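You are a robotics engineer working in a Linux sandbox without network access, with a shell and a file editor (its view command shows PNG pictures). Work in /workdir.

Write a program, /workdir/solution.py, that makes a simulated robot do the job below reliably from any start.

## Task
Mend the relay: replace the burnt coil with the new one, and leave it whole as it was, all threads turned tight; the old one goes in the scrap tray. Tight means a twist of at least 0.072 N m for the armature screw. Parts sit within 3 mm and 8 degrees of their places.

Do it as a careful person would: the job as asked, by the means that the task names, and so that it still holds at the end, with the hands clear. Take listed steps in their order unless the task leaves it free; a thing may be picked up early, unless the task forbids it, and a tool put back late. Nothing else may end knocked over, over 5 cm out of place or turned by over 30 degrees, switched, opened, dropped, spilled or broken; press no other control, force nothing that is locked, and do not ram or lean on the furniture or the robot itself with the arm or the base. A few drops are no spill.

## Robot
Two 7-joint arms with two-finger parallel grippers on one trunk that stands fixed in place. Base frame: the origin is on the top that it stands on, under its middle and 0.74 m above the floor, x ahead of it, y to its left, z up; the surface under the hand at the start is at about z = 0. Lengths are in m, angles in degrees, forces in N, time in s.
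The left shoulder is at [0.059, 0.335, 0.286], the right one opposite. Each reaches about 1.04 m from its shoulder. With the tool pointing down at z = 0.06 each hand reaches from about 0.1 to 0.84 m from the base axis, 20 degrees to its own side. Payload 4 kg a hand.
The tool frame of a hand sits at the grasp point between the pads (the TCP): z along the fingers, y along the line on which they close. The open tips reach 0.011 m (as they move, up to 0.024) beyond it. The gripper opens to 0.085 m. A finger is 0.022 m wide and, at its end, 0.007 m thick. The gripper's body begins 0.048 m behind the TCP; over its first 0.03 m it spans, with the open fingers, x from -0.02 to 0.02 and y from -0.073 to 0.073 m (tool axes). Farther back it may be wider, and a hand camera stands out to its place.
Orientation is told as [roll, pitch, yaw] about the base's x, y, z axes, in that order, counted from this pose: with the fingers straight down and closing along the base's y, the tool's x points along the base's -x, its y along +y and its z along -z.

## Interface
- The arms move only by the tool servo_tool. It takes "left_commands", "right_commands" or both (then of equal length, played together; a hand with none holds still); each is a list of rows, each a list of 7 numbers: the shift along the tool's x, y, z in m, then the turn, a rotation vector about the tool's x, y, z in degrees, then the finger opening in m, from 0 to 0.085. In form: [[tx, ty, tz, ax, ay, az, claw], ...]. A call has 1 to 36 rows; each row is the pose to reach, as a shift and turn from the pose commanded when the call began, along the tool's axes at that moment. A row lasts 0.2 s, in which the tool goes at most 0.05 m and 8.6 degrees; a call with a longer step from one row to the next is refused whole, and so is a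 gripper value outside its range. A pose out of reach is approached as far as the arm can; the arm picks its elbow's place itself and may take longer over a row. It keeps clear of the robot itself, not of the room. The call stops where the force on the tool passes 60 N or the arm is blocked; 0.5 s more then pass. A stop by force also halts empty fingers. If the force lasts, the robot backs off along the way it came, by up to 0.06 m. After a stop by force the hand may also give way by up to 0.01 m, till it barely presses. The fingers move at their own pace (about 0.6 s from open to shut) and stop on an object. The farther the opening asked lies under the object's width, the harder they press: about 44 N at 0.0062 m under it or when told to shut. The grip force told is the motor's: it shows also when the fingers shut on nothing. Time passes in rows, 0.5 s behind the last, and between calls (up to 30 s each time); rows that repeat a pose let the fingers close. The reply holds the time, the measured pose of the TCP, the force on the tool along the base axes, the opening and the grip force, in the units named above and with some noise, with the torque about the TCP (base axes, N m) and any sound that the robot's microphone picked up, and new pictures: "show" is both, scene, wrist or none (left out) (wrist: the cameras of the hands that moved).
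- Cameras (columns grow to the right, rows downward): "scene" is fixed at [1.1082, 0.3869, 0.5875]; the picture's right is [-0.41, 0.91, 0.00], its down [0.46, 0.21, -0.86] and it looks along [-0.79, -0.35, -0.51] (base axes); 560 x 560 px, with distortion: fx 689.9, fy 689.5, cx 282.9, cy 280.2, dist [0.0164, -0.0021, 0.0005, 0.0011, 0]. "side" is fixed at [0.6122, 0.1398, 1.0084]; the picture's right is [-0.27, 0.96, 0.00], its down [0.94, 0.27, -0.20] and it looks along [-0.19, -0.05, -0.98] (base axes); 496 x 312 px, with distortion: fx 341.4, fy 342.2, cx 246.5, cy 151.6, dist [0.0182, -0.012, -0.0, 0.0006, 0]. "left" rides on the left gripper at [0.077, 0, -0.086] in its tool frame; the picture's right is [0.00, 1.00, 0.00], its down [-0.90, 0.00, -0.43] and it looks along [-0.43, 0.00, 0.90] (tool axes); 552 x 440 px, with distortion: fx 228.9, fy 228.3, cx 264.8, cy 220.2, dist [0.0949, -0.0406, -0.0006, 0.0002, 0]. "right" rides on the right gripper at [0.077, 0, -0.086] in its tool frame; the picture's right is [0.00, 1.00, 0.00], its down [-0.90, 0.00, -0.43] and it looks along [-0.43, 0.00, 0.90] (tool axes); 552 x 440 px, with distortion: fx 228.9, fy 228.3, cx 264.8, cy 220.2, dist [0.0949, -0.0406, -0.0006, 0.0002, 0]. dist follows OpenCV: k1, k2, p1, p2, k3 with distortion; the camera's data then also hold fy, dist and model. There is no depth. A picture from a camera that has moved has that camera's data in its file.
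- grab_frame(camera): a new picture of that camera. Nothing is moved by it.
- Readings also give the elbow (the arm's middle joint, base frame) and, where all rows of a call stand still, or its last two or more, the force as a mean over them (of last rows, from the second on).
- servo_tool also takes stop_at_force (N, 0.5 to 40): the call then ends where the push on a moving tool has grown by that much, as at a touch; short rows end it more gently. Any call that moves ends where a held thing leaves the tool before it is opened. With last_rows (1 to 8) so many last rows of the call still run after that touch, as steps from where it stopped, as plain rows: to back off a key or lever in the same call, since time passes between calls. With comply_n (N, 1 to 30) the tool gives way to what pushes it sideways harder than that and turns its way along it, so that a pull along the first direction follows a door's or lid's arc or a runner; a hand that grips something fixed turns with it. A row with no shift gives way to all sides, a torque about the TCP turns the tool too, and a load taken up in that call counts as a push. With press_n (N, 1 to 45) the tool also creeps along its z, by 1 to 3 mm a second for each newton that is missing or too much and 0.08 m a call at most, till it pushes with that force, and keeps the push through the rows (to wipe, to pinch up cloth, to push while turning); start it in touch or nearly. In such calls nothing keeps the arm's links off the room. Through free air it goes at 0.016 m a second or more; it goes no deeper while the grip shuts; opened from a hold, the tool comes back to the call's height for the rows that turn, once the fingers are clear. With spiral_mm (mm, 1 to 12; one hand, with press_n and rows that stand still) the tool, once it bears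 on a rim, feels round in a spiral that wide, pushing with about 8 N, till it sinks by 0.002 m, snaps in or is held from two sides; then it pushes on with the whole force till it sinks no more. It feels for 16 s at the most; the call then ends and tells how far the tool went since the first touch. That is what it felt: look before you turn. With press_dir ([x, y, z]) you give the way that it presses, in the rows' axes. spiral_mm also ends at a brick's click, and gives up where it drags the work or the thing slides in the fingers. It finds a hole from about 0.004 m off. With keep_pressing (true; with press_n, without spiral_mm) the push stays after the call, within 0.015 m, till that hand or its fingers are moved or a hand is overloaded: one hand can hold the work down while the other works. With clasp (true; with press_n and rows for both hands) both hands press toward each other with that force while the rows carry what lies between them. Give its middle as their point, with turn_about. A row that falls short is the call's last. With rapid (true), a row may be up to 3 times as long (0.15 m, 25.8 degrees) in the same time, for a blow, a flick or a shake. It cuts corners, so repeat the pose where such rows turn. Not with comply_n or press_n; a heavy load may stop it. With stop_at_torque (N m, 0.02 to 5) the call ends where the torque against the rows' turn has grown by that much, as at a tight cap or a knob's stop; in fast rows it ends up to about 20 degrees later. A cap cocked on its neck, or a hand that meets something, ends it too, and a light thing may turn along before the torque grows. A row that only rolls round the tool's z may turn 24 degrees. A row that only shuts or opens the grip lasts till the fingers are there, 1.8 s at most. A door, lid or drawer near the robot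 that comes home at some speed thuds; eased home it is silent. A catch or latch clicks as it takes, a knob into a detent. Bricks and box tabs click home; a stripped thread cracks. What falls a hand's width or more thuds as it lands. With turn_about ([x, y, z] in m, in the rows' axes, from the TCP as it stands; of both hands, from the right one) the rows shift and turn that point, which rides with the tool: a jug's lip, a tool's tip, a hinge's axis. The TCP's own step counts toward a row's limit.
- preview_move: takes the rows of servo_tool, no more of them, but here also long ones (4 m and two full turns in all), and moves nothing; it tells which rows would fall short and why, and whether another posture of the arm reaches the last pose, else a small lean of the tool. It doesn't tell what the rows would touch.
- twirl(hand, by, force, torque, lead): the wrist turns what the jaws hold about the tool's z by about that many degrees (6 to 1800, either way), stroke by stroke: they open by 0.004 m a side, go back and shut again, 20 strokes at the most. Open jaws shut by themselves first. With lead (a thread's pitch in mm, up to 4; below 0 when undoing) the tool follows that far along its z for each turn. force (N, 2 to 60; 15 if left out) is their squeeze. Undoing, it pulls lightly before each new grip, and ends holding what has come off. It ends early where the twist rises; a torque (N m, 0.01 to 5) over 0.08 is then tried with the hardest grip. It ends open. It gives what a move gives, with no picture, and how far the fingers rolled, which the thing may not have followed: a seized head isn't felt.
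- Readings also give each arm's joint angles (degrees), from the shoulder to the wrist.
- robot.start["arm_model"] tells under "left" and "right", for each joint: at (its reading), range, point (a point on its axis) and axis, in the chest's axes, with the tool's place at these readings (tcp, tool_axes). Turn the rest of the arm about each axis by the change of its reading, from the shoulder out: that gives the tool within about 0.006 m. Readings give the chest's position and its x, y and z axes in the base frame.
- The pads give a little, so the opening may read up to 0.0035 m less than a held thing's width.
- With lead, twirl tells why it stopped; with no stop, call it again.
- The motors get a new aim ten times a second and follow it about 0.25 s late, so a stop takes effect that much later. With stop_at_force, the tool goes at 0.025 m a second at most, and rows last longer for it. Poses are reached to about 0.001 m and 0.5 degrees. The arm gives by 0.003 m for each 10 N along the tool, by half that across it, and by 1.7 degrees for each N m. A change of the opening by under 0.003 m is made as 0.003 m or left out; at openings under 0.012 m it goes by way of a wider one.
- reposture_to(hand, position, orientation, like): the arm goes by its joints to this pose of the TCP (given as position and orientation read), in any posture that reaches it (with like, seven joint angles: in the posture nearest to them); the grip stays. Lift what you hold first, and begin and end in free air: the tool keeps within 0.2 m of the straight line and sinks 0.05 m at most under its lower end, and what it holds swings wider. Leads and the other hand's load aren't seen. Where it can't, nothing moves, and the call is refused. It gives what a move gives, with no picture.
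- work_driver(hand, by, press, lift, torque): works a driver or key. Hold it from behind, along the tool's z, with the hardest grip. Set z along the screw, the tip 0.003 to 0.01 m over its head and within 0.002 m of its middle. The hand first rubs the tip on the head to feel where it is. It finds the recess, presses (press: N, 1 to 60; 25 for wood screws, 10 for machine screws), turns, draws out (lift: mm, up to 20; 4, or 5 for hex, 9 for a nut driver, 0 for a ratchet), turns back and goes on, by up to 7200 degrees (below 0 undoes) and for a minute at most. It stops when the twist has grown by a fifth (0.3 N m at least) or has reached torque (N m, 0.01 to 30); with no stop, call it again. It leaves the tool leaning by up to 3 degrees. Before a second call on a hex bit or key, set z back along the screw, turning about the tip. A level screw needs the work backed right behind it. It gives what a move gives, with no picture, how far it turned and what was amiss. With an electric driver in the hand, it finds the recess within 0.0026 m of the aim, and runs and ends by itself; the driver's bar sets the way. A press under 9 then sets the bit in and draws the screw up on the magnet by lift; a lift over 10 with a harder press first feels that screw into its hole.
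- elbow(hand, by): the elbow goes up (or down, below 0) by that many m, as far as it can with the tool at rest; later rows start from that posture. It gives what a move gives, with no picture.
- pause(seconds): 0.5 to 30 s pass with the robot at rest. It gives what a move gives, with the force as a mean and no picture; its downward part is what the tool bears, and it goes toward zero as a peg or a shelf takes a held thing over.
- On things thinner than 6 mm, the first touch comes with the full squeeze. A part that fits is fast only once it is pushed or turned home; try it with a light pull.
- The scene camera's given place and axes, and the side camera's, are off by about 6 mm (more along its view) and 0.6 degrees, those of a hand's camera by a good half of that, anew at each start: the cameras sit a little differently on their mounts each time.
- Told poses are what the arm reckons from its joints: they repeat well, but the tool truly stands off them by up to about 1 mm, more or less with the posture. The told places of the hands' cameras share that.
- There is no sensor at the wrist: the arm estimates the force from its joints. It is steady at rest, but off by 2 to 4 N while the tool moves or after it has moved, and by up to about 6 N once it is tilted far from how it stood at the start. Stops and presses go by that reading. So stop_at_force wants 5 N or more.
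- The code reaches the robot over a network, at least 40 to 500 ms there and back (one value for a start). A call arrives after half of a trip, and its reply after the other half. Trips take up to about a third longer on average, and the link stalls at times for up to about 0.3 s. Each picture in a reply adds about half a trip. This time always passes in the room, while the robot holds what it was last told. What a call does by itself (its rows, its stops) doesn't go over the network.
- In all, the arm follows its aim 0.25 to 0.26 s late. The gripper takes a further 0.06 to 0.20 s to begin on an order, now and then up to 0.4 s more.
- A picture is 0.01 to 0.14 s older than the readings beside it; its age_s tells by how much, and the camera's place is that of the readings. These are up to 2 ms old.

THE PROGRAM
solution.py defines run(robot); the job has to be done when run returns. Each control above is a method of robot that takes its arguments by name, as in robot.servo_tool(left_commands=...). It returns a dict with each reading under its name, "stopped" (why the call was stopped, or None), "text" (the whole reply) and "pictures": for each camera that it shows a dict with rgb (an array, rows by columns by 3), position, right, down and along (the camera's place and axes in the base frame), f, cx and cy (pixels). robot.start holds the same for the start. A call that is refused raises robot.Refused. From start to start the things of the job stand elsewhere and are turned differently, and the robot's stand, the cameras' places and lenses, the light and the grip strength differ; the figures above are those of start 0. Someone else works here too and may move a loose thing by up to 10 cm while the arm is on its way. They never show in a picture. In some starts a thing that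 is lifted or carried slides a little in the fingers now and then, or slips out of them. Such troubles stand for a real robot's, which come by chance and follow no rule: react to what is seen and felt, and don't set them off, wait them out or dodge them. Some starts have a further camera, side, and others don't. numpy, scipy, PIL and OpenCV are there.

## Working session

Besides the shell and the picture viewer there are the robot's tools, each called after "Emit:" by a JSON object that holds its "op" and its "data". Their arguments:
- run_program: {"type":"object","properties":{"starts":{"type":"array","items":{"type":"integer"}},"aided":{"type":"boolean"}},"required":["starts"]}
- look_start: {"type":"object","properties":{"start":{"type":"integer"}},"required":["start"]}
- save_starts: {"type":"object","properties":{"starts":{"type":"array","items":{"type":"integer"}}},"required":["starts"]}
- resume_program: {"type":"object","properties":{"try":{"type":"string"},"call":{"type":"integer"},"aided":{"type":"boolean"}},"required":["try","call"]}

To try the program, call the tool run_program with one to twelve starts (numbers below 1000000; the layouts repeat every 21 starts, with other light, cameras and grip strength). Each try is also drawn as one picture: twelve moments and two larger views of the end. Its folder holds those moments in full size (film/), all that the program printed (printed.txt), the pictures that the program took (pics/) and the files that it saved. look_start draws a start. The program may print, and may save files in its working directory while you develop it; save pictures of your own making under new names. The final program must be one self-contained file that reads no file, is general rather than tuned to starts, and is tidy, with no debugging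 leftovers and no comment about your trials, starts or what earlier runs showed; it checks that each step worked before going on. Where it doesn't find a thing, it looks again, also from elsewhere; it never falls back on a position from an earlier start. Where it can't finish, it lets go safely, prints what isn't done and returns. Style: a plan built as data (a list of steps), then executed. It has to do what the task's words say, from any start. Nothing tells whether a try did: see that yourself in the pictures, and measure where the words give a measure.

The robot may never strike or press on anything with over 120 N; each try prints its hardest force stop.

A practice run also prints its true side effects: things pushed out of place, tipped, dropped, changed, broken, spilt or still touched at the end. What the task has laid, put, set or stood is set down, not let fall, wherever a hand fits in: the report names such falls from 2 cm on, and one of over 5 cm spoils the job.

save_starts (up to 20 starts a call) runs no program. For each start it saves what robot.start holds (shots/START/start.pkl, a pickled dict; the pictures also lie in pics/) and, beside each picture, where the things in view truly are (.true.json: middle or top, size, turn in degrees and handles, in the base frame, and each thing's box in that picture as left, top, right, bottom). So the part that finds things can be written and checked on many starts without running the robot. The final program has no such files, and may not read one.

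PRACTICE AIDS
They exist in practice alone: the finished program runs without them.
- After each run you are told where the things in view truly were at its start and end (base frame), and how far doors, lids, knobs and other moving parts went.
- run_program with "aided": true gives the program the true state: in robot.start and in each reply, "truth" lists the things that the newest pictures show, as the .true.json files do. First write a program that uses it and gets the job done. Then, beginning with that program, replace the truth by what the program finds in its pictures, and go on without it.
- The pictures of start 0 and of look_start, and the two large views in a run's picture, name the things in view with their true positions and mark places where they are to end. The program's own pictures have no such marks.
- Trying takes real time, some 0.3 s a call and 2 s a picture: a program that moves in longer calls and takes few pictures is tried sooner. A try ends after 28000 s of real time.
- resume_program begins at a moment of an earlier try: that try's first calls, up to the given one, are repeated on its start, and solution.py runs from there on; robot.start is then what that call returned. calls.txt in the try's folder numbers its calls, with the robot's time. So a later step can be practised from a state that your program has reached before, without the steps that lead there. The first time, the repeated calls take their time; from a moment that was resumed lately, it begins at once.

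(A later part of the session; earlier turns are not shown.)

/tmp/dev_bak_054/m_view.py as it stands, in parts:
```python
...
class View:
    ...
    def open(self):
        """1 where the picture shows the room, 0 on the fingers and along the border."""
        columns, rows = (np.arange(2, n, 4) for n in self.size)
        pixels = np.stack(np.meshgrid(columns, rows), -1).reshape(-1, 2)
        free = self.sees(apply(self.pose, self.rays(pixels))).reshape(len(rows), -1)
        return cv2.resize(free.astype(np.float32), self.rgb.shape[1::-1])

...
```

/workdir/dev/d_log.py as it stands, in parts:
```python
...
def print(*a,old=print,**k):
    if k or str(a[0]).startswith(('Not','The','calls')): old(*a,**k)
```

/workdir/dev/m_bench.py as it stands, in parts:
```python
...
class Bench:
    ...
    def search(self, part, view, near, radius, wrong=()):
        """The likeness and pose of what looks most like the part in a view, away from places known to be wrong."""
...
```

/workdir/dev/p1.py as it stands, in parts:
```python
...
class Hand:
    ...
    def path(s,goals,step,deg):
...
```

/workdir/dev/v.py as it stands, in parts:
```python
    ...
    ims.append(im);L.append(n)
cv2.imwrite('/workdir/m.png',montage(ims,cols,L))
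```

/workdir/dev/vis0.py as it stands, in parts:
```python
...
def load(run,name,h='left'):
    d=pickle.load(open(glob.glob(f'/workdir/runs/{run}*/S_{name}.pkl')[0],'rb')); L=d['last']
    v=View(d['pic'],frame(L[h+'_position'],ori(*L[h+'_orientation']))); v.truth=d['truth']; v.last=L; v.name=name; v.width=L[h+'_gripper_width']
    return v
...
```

View /workdir/runs/055_start111/film.png

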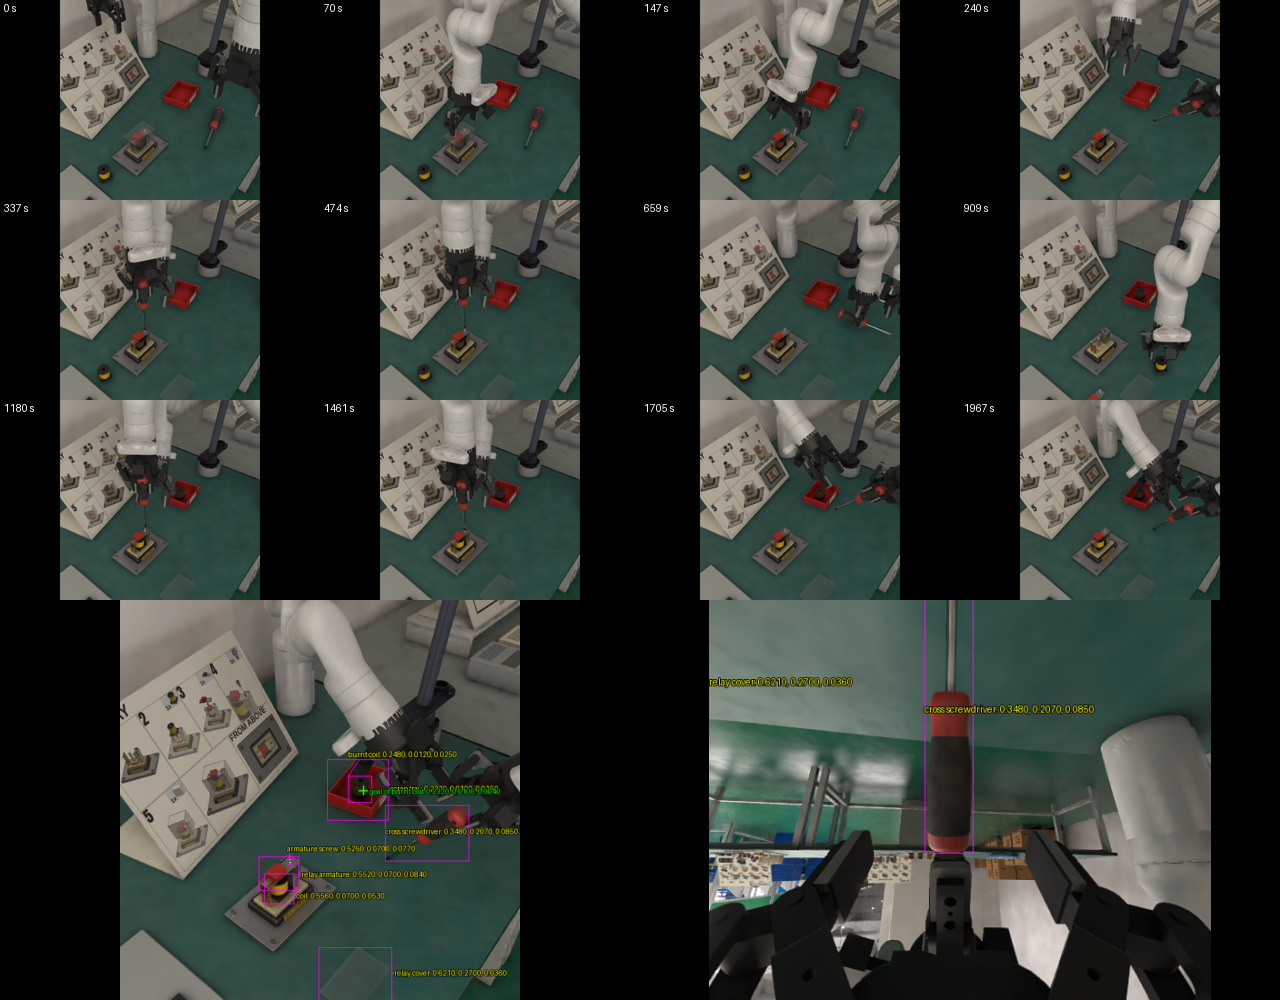

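```bash
cd /workdir && for d in runs/054_* runs/051_* runs/047_*; do awk -v d=$d '/  tip /{tip=$0} /== return_driver/{f=1} f&&/ close right/{sub(/.*tip [0-9]+ /,"",tip); print d, $5,$6,$7,$8,$9, tip; f=0}' $d/log.txt; done | sort -k3 -n | cut -c1-140 | head -24
```

```text
runs/054_start97 True 0.0257 [0.1, 1.1, 1.7] 0.57 [  0.31  -0.19 -14.45] true -11.3
runs/051_start88 True 0.0271 [2.2, 1.0, -2.1] 0.43 [  3.1    0.81 -13.61] true -12.7
runs/047_start66 True 0.0272 [1.3, 0.0, 0.2] 0.56 [ -2.03  -0.05 -14.8 ] true -11.4
runs/047_start73 True 0.0272 [-0.5, 2.2, -1.1] 0.53 [  2.45  -0.59 -13.47] true -13.0
runs/047_start76 True 0.0272 [1.4, -0.3, 2.5] 0.54 [  0.42  -0.11 -13.88] true -12.5
runs/047_start76 True 0.0272 [3.9, 0.3, 1.7] 0.53 [ -2.01   0.03 -13.92] true -11.9
runs/047_start78 True 0.0272 [-1.6, -1.5, -0.7] 0.50 [ -0.79  -0.41 -12.59] true -11.0
runs/047_start80 True 0.0272 [5.9, 1.2, 1.3] 0.52 [  1.84  -1.12 -12.56] true -12.7
runs/051_start89 True 0.0272 [0.3, -1.0, 0.8] 0.45 [ 1.15 -1.29 -7.22] true -6.1
runs/051_start89 True 0.0272 [1.0, -0.3, 0.5] 0.48 [ -1.88  -0.7  -12.32] true -10.2
runs/051_start93 True 0.0272 [0.2, -2.6, 0.5] 0.51 [ -1.77   0.15 -14.19] true -12.3
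runs/054_start105 True 0.0272 [-1.5, 1.9, -0.5] 0.59 [ 1.18 -0.36 -8.66] true -6.8
runs/054_start105 True 0.0272 [-2.4, -0.2, 0.6] 0.53 [ 2.78  0.03 -5.06] true -3.0
runs/054_start97 True 0.0272 [0.8, 2.1, 1.2] 0.57 [  0.31  -0.19 -14.45] true -11.3
runs/054_start97 True 0.0272 [2.0, 0.1, 1.8] 0.54 [ -1.29   0.09 -14.64] true -11.8
runs/051_start94 True 0.0273 [-1.1, 1.4, 0.5] 0.48 [  1.11  -1.02 -10.63] true -9.9
runs/054_start103 True 0.0273 [-0.6, -2.8, -4.3] 0.53 [ 0.47 -0.1  -9.4 ] true -7.8
runs/054_start99 True 0.0273 [-1.9, -1.8, 3.6] 0.53 [ -0.27  -0.15 -14.5 ] true -12.8
runs/054_start99 True 0.0273 [-2.3, -2.2, 2.0] 0.52 [  0.54  -0.06 -14.54] true -12.4
runs/051_start91 True 0.0274 [1.3, 0.0, 0.5] 0.57 [ -0.16   0.53 -14.18] true -12.1
runs/047_start81 True 0.0275 [-0.2, -0.5, 0.6] 0.52 [-0.13 -0.03 -0.28] true 1.1
runs/054_start102 True 0.0275 [-1.0, -2.0, 1.8] 0.54 [-0.02 -0.05  0.65] true 1.6
runs/054_start95 True 0.0275 [2.0, 1.2, -0.2] 0.58 [-0.02 -0.21  2.12] true 2.6
runs/047_start66 True 0.0276 [2.0, -1.4, 0.2] 0.52 [-0.4  -0.13 -4.87] true -2.4
```

```bash
cd /workdir && cat mkx; cat dev/d_res*.py 2>/dev/null | head -40; ls dev; cat runs/055_start111/pics/657_right.json | head -40
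```

```text
#!/usr/bin/env python
# mkx RUN/START CALL|vVIEW script.py : solution.py that resumes with the state of that moment; script defines go(job)
import sys,pickle,base64,glob,os,subprocess,zlib
r,at,script=sys.argv[1:4]; d='/workdir/runs/'+r.replace('/','_start'); src=os.environ.get('FROM',r); sd='/workdir/runs/'+src.replace('/','_start')
model=pickle.load(open(sd+'/model.pkl' if os.path.exists(sd+'/model.pkl') else f"/workdir/shots/{r.split('/')[1]}/start.pkl",'rb')); model={k:model[k] for k in('arm_model','chest position')}
if at[0]=='v':
    hands={}
    for f in sorted(glob.glob(d+'/S_*.pkl'))[:int(at[1:])]:
        v=pickle.load(open(f,'rb')); hands[v['side']]=dict(mount=v['mount'],offset=v['offset'],part=v['part'],held=v['held'])
    st=dict(parts=v['state'],hands=hands,job={})
else:
    f=open(d+'/states.pkl','rb')
    while True:
        n,st=pickle.load(f)
        if n>=int(at): break
ov=[pickle.load(open(f,'rb')) for f in sorted(glob.glob(sd+'/S_*_survey.pkl'))[:3]]
blob=base64.b64encode(zlib.compress(pickle.dumps((model,st,[(o['pic'],o['last']) for o in ov])))).decode()
subprocess.run(['./mk','d_log.py'])
open('/workdir/solution.py','a').write(f"\nBLOB='{blob}'\n"+open('/workdir/dev/d_resume.py').read()+open('/workdir/dev/'+script).read())
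import base64,zlib
def restore(robot):
    model,st,ov=pickle.loads(zlib.decompress(base64.b64decode(BLOB)))
    pic=dict(position=[0,0,0],right=[1,0,0],down=[0,1,0],along=[0,0,1])
    class R:
        start=dict(robot.start,**model,pictures=dict(left=pic,right=pic)); Refused=robot.Refused
        def __getattr__(s,k): return getattr(robot,k)
    j=REAL_JOB(R()); vars(j).update(st['job'])
    for k,(a,b) in st['parts'].items(): j.parts[k].state,j.parts[k].pose=a,b
    for k,h in st['hands'].items(): vars(getattr(j,k)).update(h,part=h['part'] and j.parts[h['part']])
    now=j.link.readings
    for p,last in ov:
        j.link.readings=last; j.overviews.append(View(dict(p,rgb=cv2.imdecode(p['rgb'],1)),j.left))
    j.link.readings=now
    return j
REAL_JOB,real_run=Job,run
def carry_on(job,index):
    """the rest of the plan with this job"""
    global Job,PLAN
    class J(REAL_JOB):
        def __new__(c,robot): return job
    Job=J; PLAN=PLAN[index:]; real_run(job.link.robot)
def run(robot):
    job=restore(robot); go(job); print('calls',D.calls,'time',D.t)
a_job.py
a_log.py
base.py
cal.py
cal2.py
chk.py
d_log.py
d_resume.py
data.py
kin.py
lab.py
lab2.py
m_bench.py
m_find.py
m_geom.py
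m_hand.py
m_job.py
m_parts.py
m_shape.py
m_view.py
mk.sh
off.py
old_hand.py
p1.py
parts.py
parts2.py
pk2.py
pk3.py
smoke.py
tip.py
v.py
vis0.py
x_arm.py
x_cover.py
x_data.py
x_in.py
x_on.py
x_on1.py
x_on2.py
x_screw.py
x_short.py
x_stuck.py
x_tip.py
x_tq.py
{"position": [0.357, 0.0026, 0.1856], "right": [-0.3729, 0.9279, 0.0045], "down": [0.5275, 0.2081, 0.8237], "along": [0.7634, 0.3095, -0.567], "f": 228.9, "cx": 264.8, "cy": 220.2, "fy": 228.3, "dist": [0.0949, -0.0406, -0.0006, 0.0002, 0], "model": "radial", "age_s": 0.036}
```

```bash
cd /workdir && awk 'NR>1{printf "%s:%.1f%s ", $1, $2-p, ($4=="servo_tool"?"":"R")} {p=$2}' runs/055_start111/calls.txt | tr ' ' '\n' | sed -n 570,630p | tr '\n' ' '; echo; echo; awk 'NR>1{printf "%s:%.1f%s ", $1, $2-p, ($4=="servo_tool"?"":"R")} {p=$2}' runs/055_start115/calls.txt | tr ' ' '\n' | sed -n 790,860p | tr '\n' ' '; echo; echo;  awk 'NR>1{printf "%s:%.1f%s ", $1, $2-p, ($4=="servo_tool"?"":"R")} {p=$2}' runs/055_start110/calls.txt | tr ' ' '\n' | sed -n 330,982p | tr '\n' ' '; echo; ls runs/055_start110/pics/*.png | xargs -n1 basename | tr '\n' ' '
```

```text
571:1.3 572:1.2 573:1.0 574:6.8 575:1.4 576:2.7 577:1.2 578:1.3 579:1.2 580:1.2 581:1.1 582:6.3 583:1.4 584:2.7 585:1.2 586:1.1 587:5.2 588:2.5 589:1.5 590:2.7 591:1.1 592:1.2 593:1.2 594:1.3 595:1.0 596:4.3 597:2.2 598:1.4 599:2.7 600:1.1 601:1.2 602:1.2 603:1.3 604:1.1 605:1.3 606:6.9R 607:1.4 608:2.2 609:5.7R 610:1.3 611:3.6 612:1.2 613:1.3 614:1.2 615:1.6 616:1.7 617:2.4 618:2.0 619:1.4R 620:1.5 621:2.2 622:1.6R 623:1.3 624:3.8 625:1.2 626:1.3 627:1.6 628:1.5 629:2.2 630:2.1 631:1.4R 

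791:2.6 792:1.5 793:1.0 794:6.4 795:5.8 796:1.5 797:2.6 798:1.4 799:1.1 800:6.8 801:2.5 802:1.4 803:2.6 804:1.5 805:1.2 806:1.3 807:1.2 808:1.1 809:3.1 810:2.2 811:1.4 812:2.7 813:1.0 814:1.3 815:1.0 816:1.4 817:6.9R 818:1.4 819:2.3 820:5.2R 821:1.3 822:3.6 823:1.2 824:1.7 825:1.7 826:2.2 827:2.0 828:1.4R 829:1.4 830:2.3 831:1.6R 832:1.2 833:3.9 834:1.2 835:1.3 836:1.2 837:1.8 838:1.7 839:2.2 840:2.1 841:1.3R 842:1.5 843:2.2 844:1.6R 845:1.2 846:3.9 847:1.6 848:1.7 849:2.4 850:2.1 851:1.4R 852:1.4 853:2.3 854:1.6R 855:1.2 856:3.8 857:1.3 858:1.2 859:1.3 860:1.6 861:1.7 

331:1.1 332:5.6 333:1.1 334:4.0 335:1.1 336:4.0 337:1.1 338:2.3 339:1.1 340:6.6 341:1.3 342:3.2 343:1.9 344:1.3 345:1.3 346:1.3 347:1.1 348:6.6 349:1.3 350:3.3 351:1.8 352:1.3 353:1.1 354:6.7 355:1.3 356:3.2 357:1.9 358:1.3 359:1.3 360:1.1 361:1.2 362:5.5R 363:1.5 364:2.3 365:5.7R 366:1.3 367:3.7 368:1.3 369:1.3 370:1.3 371:1.6 372:1.7 373:2.3 374:1.9 375:1.4R 376:1.5 377:2.3 378:1.6R 379:1.3 380:3.9 381:1.3 382:1.9 383:1.9 384:2.3 385:1.8 386:1.4R 387:1.5 388:2.3 389:1.7R 390:1.3 391:3.6 392:1.4 393:1.6 394:1.7 395:2.5 396:1.9 397:1.4R 398:1.5 399:2.2 400:1.6R 401:1.3 402:3.7 403:1.3 404:1.3 405:1.3 406:1.7 407:1.7 408:2.3 409:1.9 410:1.3R 411:1.6 412:2.3 413:1.6R 414:1.3 415:3.9 416:1.3 417:1.3 418:1.3 419:1.7 420:1.7 421:2.3 422:1.9 423:1.3R 424:1.5 425:2.3 426:1.6R 427:1.3 428:3.7 429:1.3 430:1.2 431:1.3 432:1.7 433:1.7 434:2.3 435:1.9 436:1.4R 437:1.5 438:2.3 439:1.5R 440:1.3 441:3.7 442:1.3 443:1.3 444:1.3 445:1.7 446:1.5 447:2.3 448:1.9 449:1.3R 450:1.5 451:2.3 452:1.6R 453:1.3 454:3.7 455:1.3 456:1.3 457:1.3 458:1.7 459:1.6 460:2.4 461:1.8 462:1.4R 463:1.5 464:2.3 465:1.5R 466:1.3 467:4.1 468:1.2 469:1.7 470:1.7 471:2.3 472:1.5 473:1.5 474:5.3R 475:3.2R 476:1.9 477:5.1R 478:1.3 479:1.1 480:1.7 481:2.8R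 482:7.8R 483:0.9 484:1.1 485:5.0 486:1.5 487:3.3 488:1.1 489:1.9 490:2.8 491:1.5 492:2.3 493:0.9 494:4.8R 495:2.5R 496:3.1R 497:1.1 498:5.0R 499:1.1 500:1.1 501:1.5 502:3.3R 503:6.1R 504:1.4 505:1.1 506:5.1 507:1.5 508:3.3 509:1.3 510:1.3 511:1.3 512:1.1 513:1.7 514:2.9 515:1.1 516:2.5 517:1.3 518:1.2 519:4.1 520:1.5 521:1.5 522:1.5 523:1.6 524:3.5R 525:2.4R 526:3.1R 527:1.6 528:1.1 529:6.1 530:2.8 531:3.3 532:1.3 533:1.3 534:1.3 535:1.1 536:4.3 537:1.9 538:1.1 539:5.7 540:1.0 541:1.9 542:4.5 543:1.5 544:1.5 545:1.5 546:1.4 547:3.7R 548:1.3 549:1.1 550:1.8 551:3.4R 552:1.6 553:1.1 554:2.7 555:2.0 556:4.0R 557:1.1 558:29.8R 559:1.1 560:8.0R 561:1.1 562:2.0 563:1.4 564:3.4 565:1.3 566:1.3 567:1.3 568:1.1 569:2.8 570:1.5 571:3.1 572:1.1 573:1.4 574:4.2 575:1.1 576:2.4 577:1.3 578:4.2 579:1.5 580:1.5 581:1.5 582:1.3 583:10.3R 584:1.5 585:3.3 586:1.3 587:1.2 588:1.3 589:1.5 590:1.9 591:6.7 592:1.1 593:2.4 594:1.1 595:1.7 596:4.0 597:1.5 598:1.5 599:1.5 600:1.4 601:3.9R 602:0.9 603:1.1 604:5.0 605:1.5 606:3.3 607:1.3 608:1.3 609:1.3 610:1.1 611:2.5 612:1.9 613:4.6 614:1.0 615:4.3 616:1.4 617:1.3 618:4.1 619:1.7 620:1.7 621:1.5 622:1.5 623:1.4 624:10.8R 625:0.9 626:1.1 627:5.0 628:1.3 629:3.3 630:1.3 631:1.3 632:1.3 633:1.1 634:2.8 635:2.5 636:1.3 637:1.9 638:3.7 639:1.1 640:3.1 641:1.1 642:2.6 643:1.1 644:2.6 645:1.1 646:2.2 647:1.1 648:1.4 649:1.1 650:2.6 651:1.1 652:2.0 653:1.1 654:1.6 655:1.1 656:1.4 657:1.7 658:1.1 659:3.2 660:1.1 661:4.5 662:1.1 663:1.9 664:3.0 665:1.6 666:2.4 667:1.1 668:1.8 669:3.2 670:1.4 671:1.5 672:1.5 673:1.5 674:1.3 675:1.1R 676:0.9 677:1.1 678:5.0 679:1.3 680:3.3 681:1.3 682:1.3 683:1.3 684:1.1 685:2.8 686:1.5 687:1.9 688:3.9 689:1.1 690:2.1 691:1.3 692:1.3 693:1.3 694:3.9 695:1.3 696:1.5 697:1.5 698:2.5 699:1.6R 700:1.0 701:5.8 702:2.4 703:3.3 704:1.2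 705:1.3 706:1.3 707:1.1 708:3.7 709:2.5 710:2.5 711:1.3 712:1.9 713:1.1 714:4.5 715:1.1 716:1.8 717:2.8 718:1.4 719:2.5 720:1.1 721:1.8 722:1.3 723:1.3 724:1.3 725:2.8 726:1.4 727:1.5 728:1.5 729:1.5 730:1.3 731:1.8R 732:0.9 733:1.1 734:5.0 735:1.4 736:3.3 737:1.3 738:1.1 739:2.9 740:1.3 741:1.9 742:3.9 743:1.1 744:1.9 745:1.3 746:1.3 747:1.3 748:3.7 749:1.5 750:1.5 751:1.5 752:2.6 753:1.5R 754:1.1 755:5.7 756:2.2 757:3.3 758:1.3 759:1.3 760:1.2 761:1.2 762:3.6 763:2.5 764:1.2 765:1.9 766:1.1 767:4.4 768:1.1 769:1.8 770:1.3 771:1.3 772:1.3 773:2.5 774:1.7 775:2.5 776:1.1 777:1.8 778:1.3 779:2.7 780:1.5 781:1.5 782:1.5 783:1.5 784:1.4 785:1.1R 786:0.9 787:1.1 788:5.0 789:1.4 790:3.3 791:1.2 792:1.3 793:1.3 794:1.1 795:3.4 796:1.3 797:1.9 798:3.7 799:1.1 800:1.9 801:1.3 802:1.2 803:1.3 804:4.2 805:1.5 806:1.5 807:1.5 808:2.6 809:1.7R 810:1.0 811:5.8 812:2.1 813:3.3 814:1.3 815:1.1 816:3.9 817:1.2 818:1.9 819:1.1 820:4.4 821:1.1 822:1.8 823:3.1 824:1.6 825:2.4 826:1.1 827:1.8 828:2.9 829:1.4 830:1.5 831:1.5 832:1.5 833:1.4 834:1.8R 835:0.9 836:1.1 837:5.0 838:1.4 839:3.3 840:1.3 841:1.3 842:1.3 843:1.1 844:2.8 845:1.3 846:1.9 847:3.9 848:1.1 849:2.0 850:4.2 851:1.5 852:1.5 853:1.5 854:2.5 855:1.5R 856:1.1 857:5.7 858:2.1 859:3.3 860:1.3 861:1.3 862:1.3 863:1.0 864:3.5 865:1.3 866:1.9 867:1.1 868:4.4 869:1.2 870:1.8 871:1.3 872:1.3 873:3.0 874:1.5 875:2.4 876:1.1 877:1.8 878:1.3 879:2.7 880:1.4 881:1.5 882:1.5 883:1.5 884:1.3 885:1.7R 886:0.9 887:1.1 888:5.0 889:1.4 890:3.3 891:1.3 892:1.3 893:1.2 894:1.2 895:2.9 896:1.3 897:1.9 898:3.9 899:1.1 900:2.1 901:1.7 902:1.3 903:1.3 904:1.3 905:2.8 906:1.7 907:3.1 908:1.1 909:4.6 910:1.1 911:1.9 912:1.3 913:1.3 914:2.7 915:1.4 916:2.5 917:1.1 918:1.8 919:1.3 920:2.7 921:1.4 922:1.3 923:1.5 924:1.5 925:1.4 926:1.6R 927:0.9 928:1.1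 929:5.0 930:1.3 931:3.3 932:1.4 933:1.2 934:1.3 935:1.1 936:3.0 937:1.3 938:1.9 939:3.9 940:1.1 941:3.0 942:1.1 943:2.6 944:1.1 945:2.6 946:1.1 947:2.2 948:1.1 949:1.6 950:1.1 951:1.4 952:1.4 953:1.2 954:2.2 955:1.1 956:1.4 957:1.5 958:1.5 959:8.4R 960:1.1 961:1.1 962:2.2 963:4.2R 964:1.1 965:1.1 966:1.9 967:7.6R 968:1.1 969:1.0 970:1.3 971:5.6R 972:1.1 973:11.1R 974:1.1 975:3.0R 976:1.1 977:2.8R 978:1.1 979:3.0R 980:1.1 981:10.8R 982:1.1 
000_left.png 000_right.png 000_scene.png 000_side.png 005_left.png 008_left.png 011_left.png 014_left.png 015_left.png 017_left.png 018_left.png 020_left.png 042_left.png 046_left.png 047_left.png 048_left.png 050_left.png 051_left.png 057_right.png 058_right.png 059_right.png 061_right.png 062_right.png 066_right.png 067_right.png 074_right.png 086_left.png 089_left.png 095_right.png 096_right.png 1001_left.png 1003_left.png 1005_left.png 1007_left.png 1009_left.png 1011_left.png 1016_left.png 1019_left.png 101_right.png 1022_left.png 1027_left.png 1031_left.png 1034_left.png 1036_left.png 1038_left.png 1040_left.png 1042_left.png 1044_left.png 108_right.png 127_left.png 131_left.png 137_right.png 138_right.png 143_right.png 153_left.png 157_left.png 162_right.png 163_right.png 170_right.png 180_left.png 183_left.png 188_right.png 189_right.png 196_right.png 206_left.png 209_left.png 215_right.png 216_right.png 220_right.png 229_right.png 245_right.png 247_right.png 249_right.png 251_right.png 257_right.png 265_right.png 272_right.png 277_right.png 280_right.png 282_right.png 285_right.png 287_right.png 290_right.png 297_right.png 303_right.png 308_right.png 317_right.png 320_right.png 322_right.png 324_right.png 326_right.png 331_right.png 338_right.png 346_right.png 355_right.png 363_right.png 371_right.png 375_right.png 377_right.png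 379_right.png 381_right.png 383_right.png 391_right.png 398_right.png 405_right.png 525_left.png 528_left.png 534_right.png 535_right.png 538_right.png 547_left.png 550_left.png 555_right.png 556_right.png 563_right.png 566_right.png 573_right.png 579_left.png 580_left.png 586_left.png 590_left.png 592_left.png 597_left.png 601_left.png 605_left.png 609_left.png 612_left.png 614_left.png 615_left.png 621_left.png 625_left.png 626_left.png 628_left.png 634_left.png 646_left.png 648_left.png 653_left.png 657_left.png 658_left.png 664_left.png 668_left.png 676_left.png 681_left.png 682_left.png 688_left.png 694_left.png 696_left.png 698_left.png 700_left.png 702_left.png 704_left.png 706_left.png 708_left.png 710_left.png 713_left.png 715_left.png 717_left.png 723_left.png 729_left.png 733_left.png 734_left.png 740_left.png 745_left.png 753_left.png 756_left.png 757_left.png 763_left.png 770_left.png 772_left.png 777_left.png 786_left.png 790_left.png 791_left.png 795_left.png 800_left.png 808_left.png 811_left.png 812_left.png 819_left.png 824_left.png 826_left.png 834_left.png 841_left.png 845_left.png 846_left.png 852_left.png 857_left.png 866_left.png 869_left.png 870_left.png 874_left.png 878_left.png 880_left.png 885_left.png 891_left.png 895_left.png 896_left.png 902_left.png 907_left.png 912_left.png 916_left.png 917_left.png 923_left.png 927_left.png 929_left.png 936_left.png 943_left.png 947_left.png 948_left.png 954_left.png 959_left.png 969_left.png 971_left.png 978_left.png 985_left.png 989_left.png 990_left.png 996_left.png 
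```

```bash
cd /workdir && cat > /tmp/pc.py <<'EOF'
import sys,json,cv2,numpy as np
# pc.py run/start x y z half_mm cols names...
d='/workdir/runs/'+sys.argv[1].replace('/','_start')+'/pics/'; P=np.array(list(map(float,sys.argv[2:5]))); half=float(sys.argv[5])/1000; cols=int(sys.argv[6])
import os
W=int(os.environ.get('W',300)); T=[]
for n in sys.argv[7:]:
    side='left' if os.path.exists(d+n+'_left.png') else 'right'
    im=cv2.imread(d+n+f'_{side}.png'); j=json.load(open(d+n+f'_{side}.json'))
    if half:
        q=np.array([j['right'],j['down'],j['along']])@(P-j['position']); u=j['cx']+j['f']*q[0]/q[2]; v=j['cy']+j['f']*q[1]/q[2]; r=half*j['f']/q[2]; s=W/2/r
        t=cv2.warpAffine(im,np.array([[s,0,W/2-s*u],[0,s,W/2-s*v]]),(W,W),flags=cv2.INTER_CUBIC)
    else: t=cv2.resize(im,(W,W*440//552))
    cv2.putText(t,n,(4,16),0,.55,(0,255,255),1); T.append(t)
while len(T)%cols: T.append(T[0]*0)
cv2.imwrite('/workdir/m.png',np.vstack([np.hstack(T[i:i+cols]) for i in range(0,len(T),cols)]))
EOF
W=260 python /tmp/pc.py 055/110 0.485 0.12 0.085 35 6 682 688 694 696 704 706 708 710 713 715 717 723 757 763 770 772 777 786 790 791 812 824 826 834 841 845 846 870 880 885
```

```text
(no output)
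```

View /workdir/m.png

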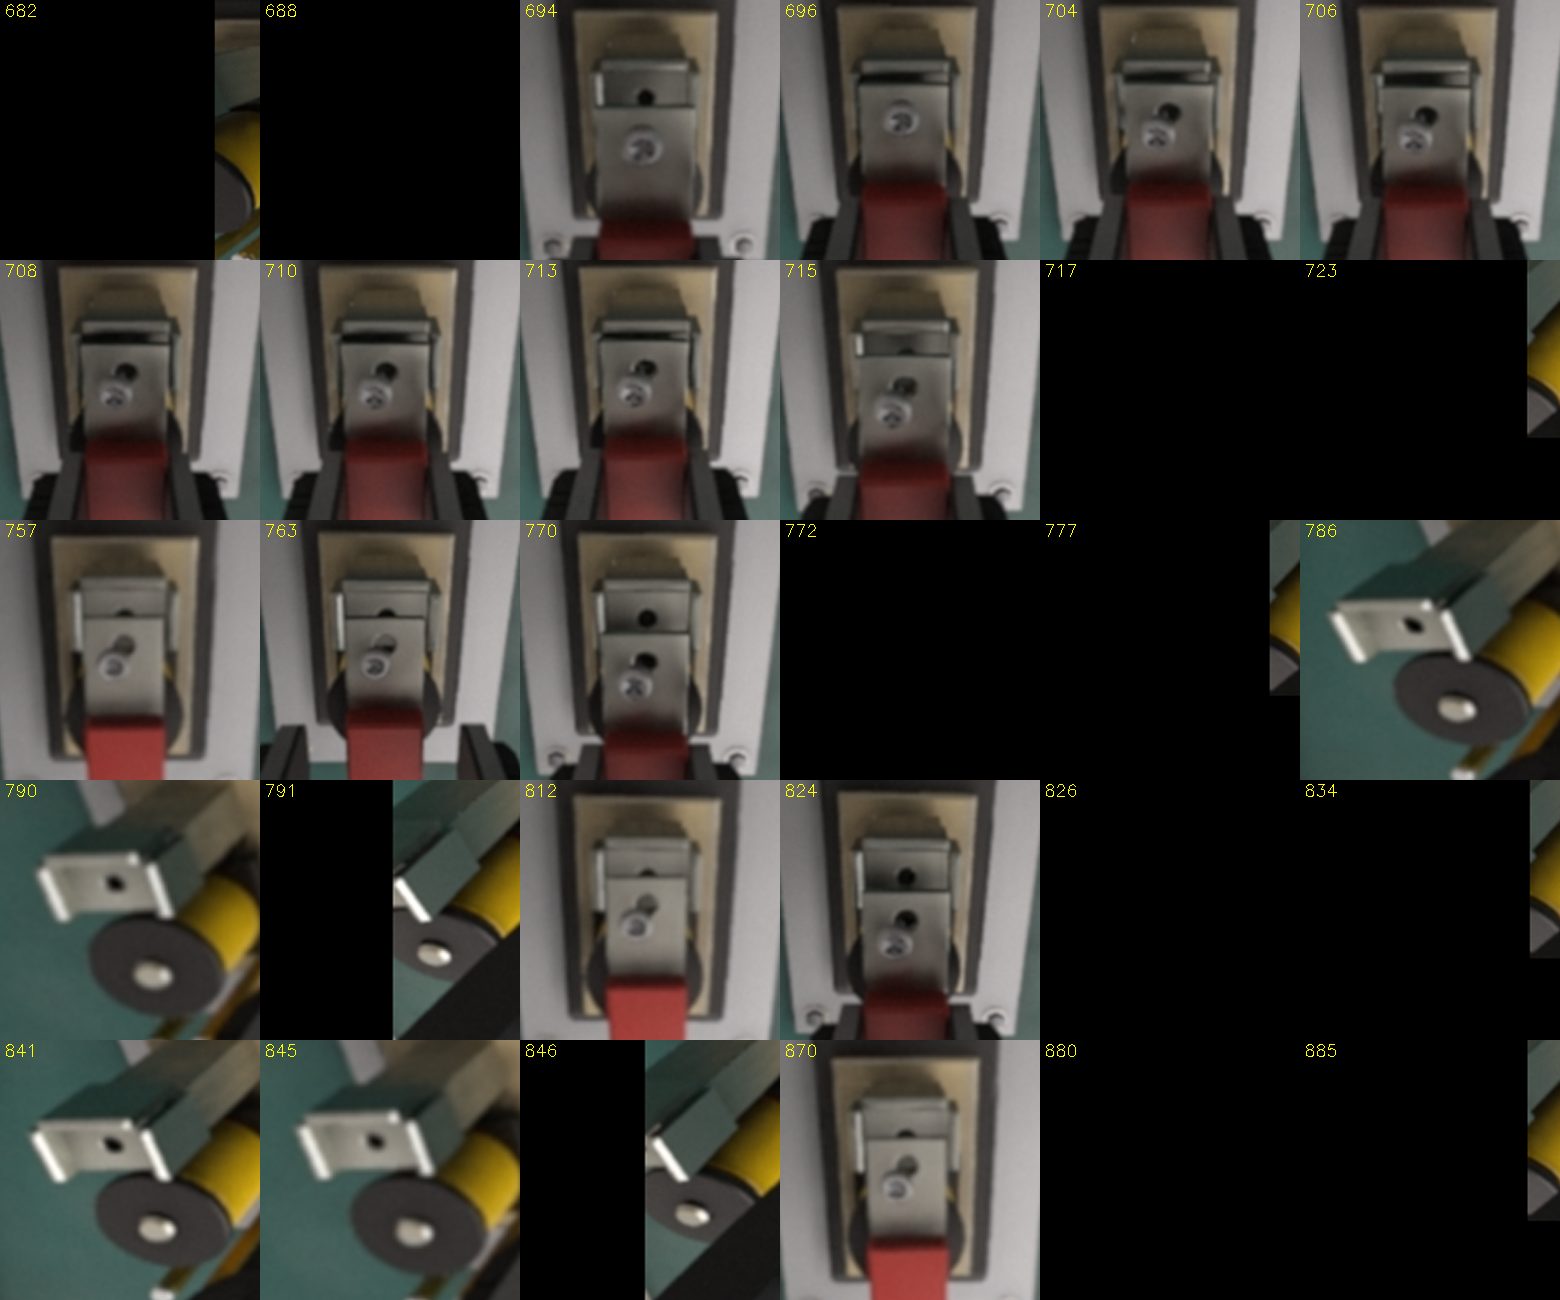

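```bash
cd /workdir && W=300 python /tmp/pc.py 055/110 0.477 0.12 0.088 18 5 694 696 698 700 702 704 706 708 710 713; for n in 694 696 698 700 702 704 706 708 710 713 715; do python -c "
import json; j=json.load(open('runs/055_start110/pics/${n}_left.json')); print($n,j['position'],j['along'])"; done; W=170 ./lg 051/94 | grep -n " head \|lower arm\|TROUBLE" | head -20
```

```text
694 [0.4313, 0.1202, 0.219] [0.4275, 0.0048, -0.9041]
696 [0.4307, 0.1204, 0.1986] [0.4368, -0.0016, -0.8996]
698 [0.4304, 0.1206, 0.1984] [0.4368, -0.0016, -0.8996]
700 [0.4308, 0.1215, 0.1989] [0.4364, -0.0019, -0.8997]
702 [0.4309, 0.1213, 0.1958] [0.4363, -0.002, -0.8998]
704 [0.4303, 0.1216, 0.1986] [0.4366, -0.0014, -0.8997]
706 [0.4314, 0.1208, 0.1983] [0.4364, -0.0017, -0.8998]
708 [0.4315, 0.1208, 0.1956] [0.4366, -0.0016, -0.8997]
710 [0.4317, 0.1208, 0.1951] [0.4352, -0.0018, -0.9004]
713 [0.4311, 0.1208, 0.1953] [0.4328, -0.0033, -0.9014]
715 [0.431, 0.1209, 0.2075] [0.4333, -0.0036, -0.9012]
53:[56 t199] TROUBLE Slipped the driver slipped from the right hand ['undo_screw:2038', 'fetch_driver:1881', 'travel:275', 'check_hold:210']
76:[112 t323] stroke -1 6 head 83.8 False d 156.0 top 0.084
79:[120 t341] stroke -1 6 head 83.9 False d 180.0 top 0.085
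84:[128 t359] stroke -1 6 head 84.1 False d 180.0 top 0.085
88:[136 t376] stroke -1 6 head 84.5 False d 180.0 top 0.086
95:[158 t422] stroke -1 6 head 84.8 False d 180.0 top 0.086
100:[165 t439] stroke -1 6 head 85.2 False d 180.0 top 0.086
107:[187 t486] stroke -1 6 head 85.5 False d 180.0 top 0.087
113:[195 t504] stroke -1 6 head 86.0 False d 179.0 top 0.087
118:[203 t522] stroke -1 6 head 86.5 False d 180.0 top 0.088
122:[211 t540] stroke -1 6 head 86.9 False d 180.0 top 0.088
132:[233 t586] stroke -1 6 head 87.3 False d 96.0 top 0.088
135:[241 t604] stroke -1 6 head 87.5 False d 178.0 top 0.089
138:[246 t619] stroke -1 6 head 87.9 False d 180.0 top 0.089
144:[254 t637] stroke -1 6 head 88.2 False d 181.0 top 0.089
148:[260 t652] stroke -1 6 head 88.2 False d 179.0 top 0.089
181:[340 t826] lower armature -0.3 [545.2 189.2] q [12. 46. -7. 94. 7. 40. 158.] err [-0.02 -1.89 -0.08] yaw -0.1 tilt 0/0
208:[405 t972] head 093_head_off 0.85 off [-1.1 -0.1] to hole [-0.64 0.5 4.] true [0.51 1.04] [0.08, 0.093] 1
209:[407 t976] head 094_head_off 0.85 off [-1.1 -0.1] to hole [-0.34 -0.4 3.7] true [0.51 0.04] [0.08, 0.093] 1
210:[409 t979] head 095_head_off 0.86 off [-1.1 -0.1] to hole [0.06 -0.3 3.6] true [1.51 0.04] [0.08, 0.093] 1
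```

View /workdir/m.png

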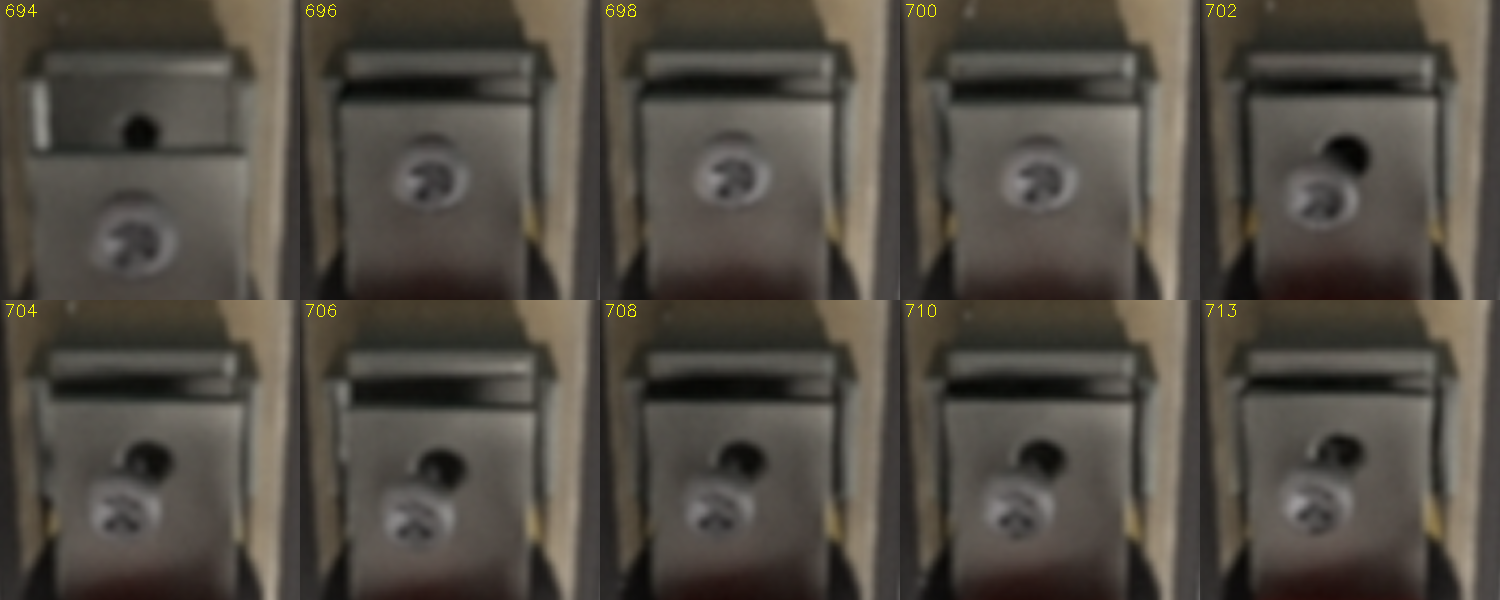

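```bash
cd /workdir && cat > /tmp/hs.py <<'EOF'
import glob,re
for d in sorted(glob.glob('/workdir/runs/0[345]*_start*/log.txt')):
    out=[]; prev=None
    for l in open(d):
        m=re.search(r' head \d+_head_off ([\d.]+) off \[(.*?)\] to hole \[(.*?)\] true \[(.*?)\] \[(.*?)\] (\d+)',l)
        if m:
            off=list(map(float,m[2].split())); h=list(map(float,m[3].split())); z=m[5].split(',')
            cur=(h,off,float(z[1])*1e3,m[6],m[1])
            if prev and prev[0][2]>3 and h[2]<2.5: out.append(f"| in-plate({prev[1][0]:+.1f},{prev[1][1]:+.1f}) t{prev[3]} aim({prev[0][0]:+.1f},{prev[0][1]:+.1f})")
            if h[2]<2.5: out.append(f"({h[0]:+.1f},{h[1]:+.1f} z{cur[2]:.0f} t{m[6]})")
            prev=cur
    if out: print(d.split('/')[3].replace('_start','/'),' '.join(out)[:230])
EOF
python /tmp/hs.py
```

```text
035/12 | in-plate(-0.8,+1.2) t0 aim(-0.1,+0.2) (+0.0,-0.4 z89 t0) (+0.2,-0.4 z89 t0) (-0.1,-0.3 z89 t0)
035/42 | in-plate(-0.1,+0.4) t0 aim(-0.1,+0.1) (+0.5,+0.8 z90 t0) (+0.1,+0.3 z89 t0) (+0.2,+0.4 z89 t0)
035/54 | in-plate(-1.2,+0.2) t0 aim(-0.0,-0.1) (+0.1,-0.3 z90 t0) (+0.2,-0.1 z89 t0) (+0.2,-0.1 z89 t0)
035/61 | in-plate(-0.9,+0.6) t0 aim(-0.2,-0.1) (-0.1,+0.1 z90 t0) (-0.1,-0.1 z89 t0) (-0.1,+0.1 z89 t0)
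044/63 | in-plate(-0.7,+0.8) t0 aim(-0.1,-0.1) (-0.1,+0.1 z90 t0) (+0.1,+0.0 z89 t0) (+0.0,-0.1 z89 t0)
044/64 | in-plate(-0.3,-0.4) t1 aim(-0.2,+0.1) (+0.5,-0.5 z90 t0) (+0.7,-0.4 z90 t0) (+0.6,-0.5 z90 t0)
044/65 | in-plate(+0.2,+0.5) t0 aim(-0.1,+0.0) (+0.1,-0.1 z90 t0) (+0.3,+0.2 z89 t0) (+0.2,+0.4 z89 t0)
044/68 | in-plate(-0.6,+0.7) t0 aim(-0.1,-0.1) (-0.1,+0.2 z90 t0) (+0.4,-0.1 z89 t0) (+0.4,-0.1 z89 t0)
044/69 | in-plate(+0.1,+0.0) t0 aim(+0.1,-0.2) (-0.1,+0.2 z91 t0) (+0.3,+0.5 z89 t0) (+0.3,+0.2 z89 t0)
044/70 | in-plate(+0.3,+0.3) t0 aim(-0.1,-0.2) (+0.2,+0.7 z90 t0) (+0.1,+0.2 z89 t0) (+0.1,-0.0 z89 t0)
044/71 | in-plate(-0.6,+0.5) t0 aim(-0.3,-0.0) (+0.1,-0.3 z91 t1) (+0.6,+0.1 z91 t1) (-0.3,-0.3 z89 t0)
044/72 | in-plate(-1.0,+1.0) t0 aim(+0.0,+0.1) (-0.6,+0.1 z90 t0) (-0.5,-0.2 z89 t0) (-0.6,-0.1 z89 t0)
047/66 | in-plate(+0.7,-0.1) t0 aim(+0.3,+0.0) (+0.6,+0.0 z90 t0) (+0.3,+0.2 z89 t0) (-0.0,+0.4 z89 t0)
047/73 | in-plate(-5.4,+0.3) t58 aim(-5.6,+0.2) (-5.6,+0.2 z97 t58) (-5.8,+0.2 z95 t58) (-5.2,+1.0 z91 t58) | in-plate(-5.5,+0.2) t58 aim(-5.3,-0.1) (-5.5,-0.1 z96 t58) (-5.7,-0.1 z95 t58) (-4.4,+1.6 z91 t58) | in-plate(-5.9,+3.8) t57 ai
047/74 | in-plate(+0.1,+0.0) t1 aim(+0.0,+0.2) (+0.3,-0.1 z90 t1) (+0.3,-0.1 z89 t0) (+0.0,+0.1 z89 t0)
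047/75 | in-plate(+0.4,-0.8) t1 aim(+0.1,-0.2) (+0.3,-0.2 z89 t0) (+0.3,-0.2 z89 t0) (+0.2,-0.2 z89 t0)
047/76 | in-plate(+0.1,+0.0) t0 aim(-0.0,+0.1) (+0.1,+0.4 z90 t0) (+0.1,+0.1 z89 t0) (-0.1,-0.0 z89 t0)
047/77 | in-plate(+0.5,-0.2) t0 aim(-0.2,-0.2) (-1.5,+1.0 z90 t0) | in-plate(-0.8,+0.8) t0 aim(+0.5,-0.1) (-0.1,-0.2 z90 t0) (-0.1,-0.7 z89 t0) (-0.0,-0.6 z89 t0)
047/78 | in-plate(-0.2,+0.1) t0 aim(+0.1,+0.2) (+1.0,+0.1 z90 t0) (+0.4,-0.1 z89 t0) (+0.6,+0.1 z89 t0)
047/79 | in-plate(-0.2,-0.3) t0 aim(+0.1,+0.2) (-0.3,+0.1 z90 t0) (-0.1,-0.2 z89 t0) (-0.4,-0.2 z89 t0)
047/81 | in-plate(+0.1,-1.2) t0 aim(+0.2,-0.0) (+0.4,-0.1 z90 t0) (+0.4,-0.4 z89 t0) (+0.3,-0.3 z89 t0)
047/88 | in-plate(+0.1,+0.4) t0 aim(-0.1,+0.2) (+0.1,+0.1 z90 t0) (-0.1,+0.3 z89 t0) (-0.1,+0.3 z89 t0)
051/101 | in-plate(-0.1,-0.6) t0 aim(+0.1,-0.0) (-0.0,+0.1 z91 t0) (+0.2,+0.1 z89 t0) (+0.0,+0.1 z89 t0)
051/82 | in-plate(+0.4,-0.2) t0 aim(-0.0,+0.3) (-0.0,+0.3 z90 t0) (-0.2,+0.1 z89 t0) (-0.1,-0.1 z89 t0)
051/84 | in-plate(-0.1,+0.7) t0 aim(-0.0,+0.1) (-0.0,+0.0 z90 t0) (-0.0,+0.0 z89 t0) (-0.0,-0.2 z89 t0)
051/85 | in-plate(-0.3,+0.5) t1 aim(+0.0,+0.2) (+0.3,-0.0 z90 t1) (+0.5,-0.0 z89 t0) (+0.5,+0.2 z89 t0)
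051/86 | in-plate(-0.3,+0.6) t0 aim(+0.1,+0.1) (-0.1,+0.3 z90 t0) (-0.1,+0.2 z89 t0) (-0.2,+0.3 z89 t0) | in-plate(+0.0,+0.3) t1 aim(+0.1,-0.1) (-0.2,+0.4 z89 t0) (-0.1,+0.3 z89 t0) (-0.1,+0.3 z89 t0)
051/88 | in-plate(-0.7,-0.3) t0 aim(-0.2,+0.0) (-0.1,-0.2 z90 t0) (+0.1,-0.1 z89 t0) (-0.1,-0.1 z89 t0)
051/89 | in-plate(-0.8,+0.9) t0 aim(-0.1,-0.0) (-0.3,-0.0 z90 t0) (-0.6,+0.1 z89 t0) (-0.6,+0.2 z89 t0)
051/90 | in-plate(-0.5,+0.0) t0 aim(-0.2,+0.0) (+0.4,+0.4 z90 t0) (+0.2,+0.2 z89 t0) (+0.4,+0.2 z89 t0)
051/91 | in-plate(-0.6,+0.5) t0 aim(+0.2,-0.0) (+0.0,-0.8 z90 t0) (+0.0,-0.4 z89 t0) (+0.1,-0.6 z89 t0)
051/92 | in-plate(-0.1,-0.5) t1 aim(+0.1,+0.1) (-0.5,-0.3 z90 t1) (-0.5,-0.2 z89 t0) (-0.5,-0.4 z89 t0)
051/93 | in-plate(-0.8,+0.9) t0 aim(-0.1,-0.0) (+0.2,-0.0 z90 t0) (+0.1,-0.4 z89 t0) (+0.1,-0.2 z89 t0)
051/94 | in-plate(-1.1,-0.1) t1 aim(+0.2,-0.1) (-1.6,+0.9 z90 t0) | in-plate(-0.5,-5.2) t0 aim(+0.4,-5.3) (-1.8,+0.9 z90 t0) | in-plate(-0.3,-5.2) t0 aim(-0.9,-5.3) (-0.6,-5.4 z90 t0) (-0.8,-5.4 z91 t4) (+1.4,-4.7 z91 t7)
054/100 | in-plate(-0.9,+0.3) t1 aim(+0.2,-0.0) (-0.0,-0.0 z91 t1) (+0.1,+0.3 z89 t0) (+0.0,+0.6 z89 t0) | in-plate(-0.6,+0.3) t0 aim(+0.0,+0.1) (-0.2,+0.1 z90 t0) (+0.0,-0.1 z89 t0) (-0.1,-0.1 z89 t0)
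054/102 | in-plate(-0.1,+0.7) t0 aim(+0.0,+0.0) (+0.0,+0.3 z90 t0) (-0.2,-0.3 z89 t0) (-0.0,-0.5 z89 t0)
054/103 | in-plate(-0.9,+0.4) t0 aim(+0.0,-0.2) (+0.1,+0.1 z90 t0) (+0.1,+0.0 z89 t0) (+0.4,-0.0 z89 t0)
054/105 | in-plate(-0.9,-0.4) t1 aim(-0.2,-0.1) (-0.8,+0.1 z90 t1) (-0.2,+0.2 z89 t0) (-0.4,-0.1 z89 t0)
054/106 | in-plate(-0.5,+0.7) t0 aim(+0.2,+0.1) (+0.2,-0.0 z90 t0) (-0.1,-0.3 z89 t0) (-0.4,-0.3 z89 t0)
054/109 | in-plate(-1.2,+0.0) t0 aim(+0.1,+0.0) (-0.1,-0.6 z90 t0) (-0.1,-0.6 z89 t0) (-0.2,-0.7 z89 t0)
054/87 | in-plate(+0.5,+0.7) t0 aim(+0.1,-0.0) (+0.3,+0.7 z90 t0) (+0.2,+0.4 z89 t0) (+0.1,+0.3 z89 t0)
054/95 | in-plate(-1.4,+1.1) t0 aim(-0.1,-0.2) (+0.5,-0.4 z89 t0) (+0.5,-0.4 z89 t0) (+0.2,-0.5 z89 t0)
054/96 | in-plate(-0.8,-0.1) t0 aim(-0.2,+0.1) (+0.6,-0.1 z90 t1) (+0.5,-0.2 z89 t0) (+0.1,-0.1 z89 t0)
054/97 | in-plate(-6.0,+0.9) t58 aim(-5.8,+1.0) (-5.8,+1.1 z92 t58) (-5.8,+1.1 z92 t58) (-6.0,+1.2 z92 t58) | in-plate(-6.0,+4.4) t59 aim(-6.1,+4.2) (-6.2,+4.5 z97 t59) (-6.2,+4.5 z97 t59) (-0.2,+0.2 z91 t59)
054/98 | in-plate(-0.1,+0.2) t1 aim(-0.2,+0.1) (-0.4,+0.0 z89 t0) (-0.6,+0.0 z89 t0) (-0.6,-0.1 z89 t0)
054/99 | in-plate(+0.8,+0.6) t0 aim(+0.0,+0.2) (+0.1,-0.2 z90 t0) (+0.3,-0.5 z89 t0) (+0.4,-0.4 z89 t0)
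```

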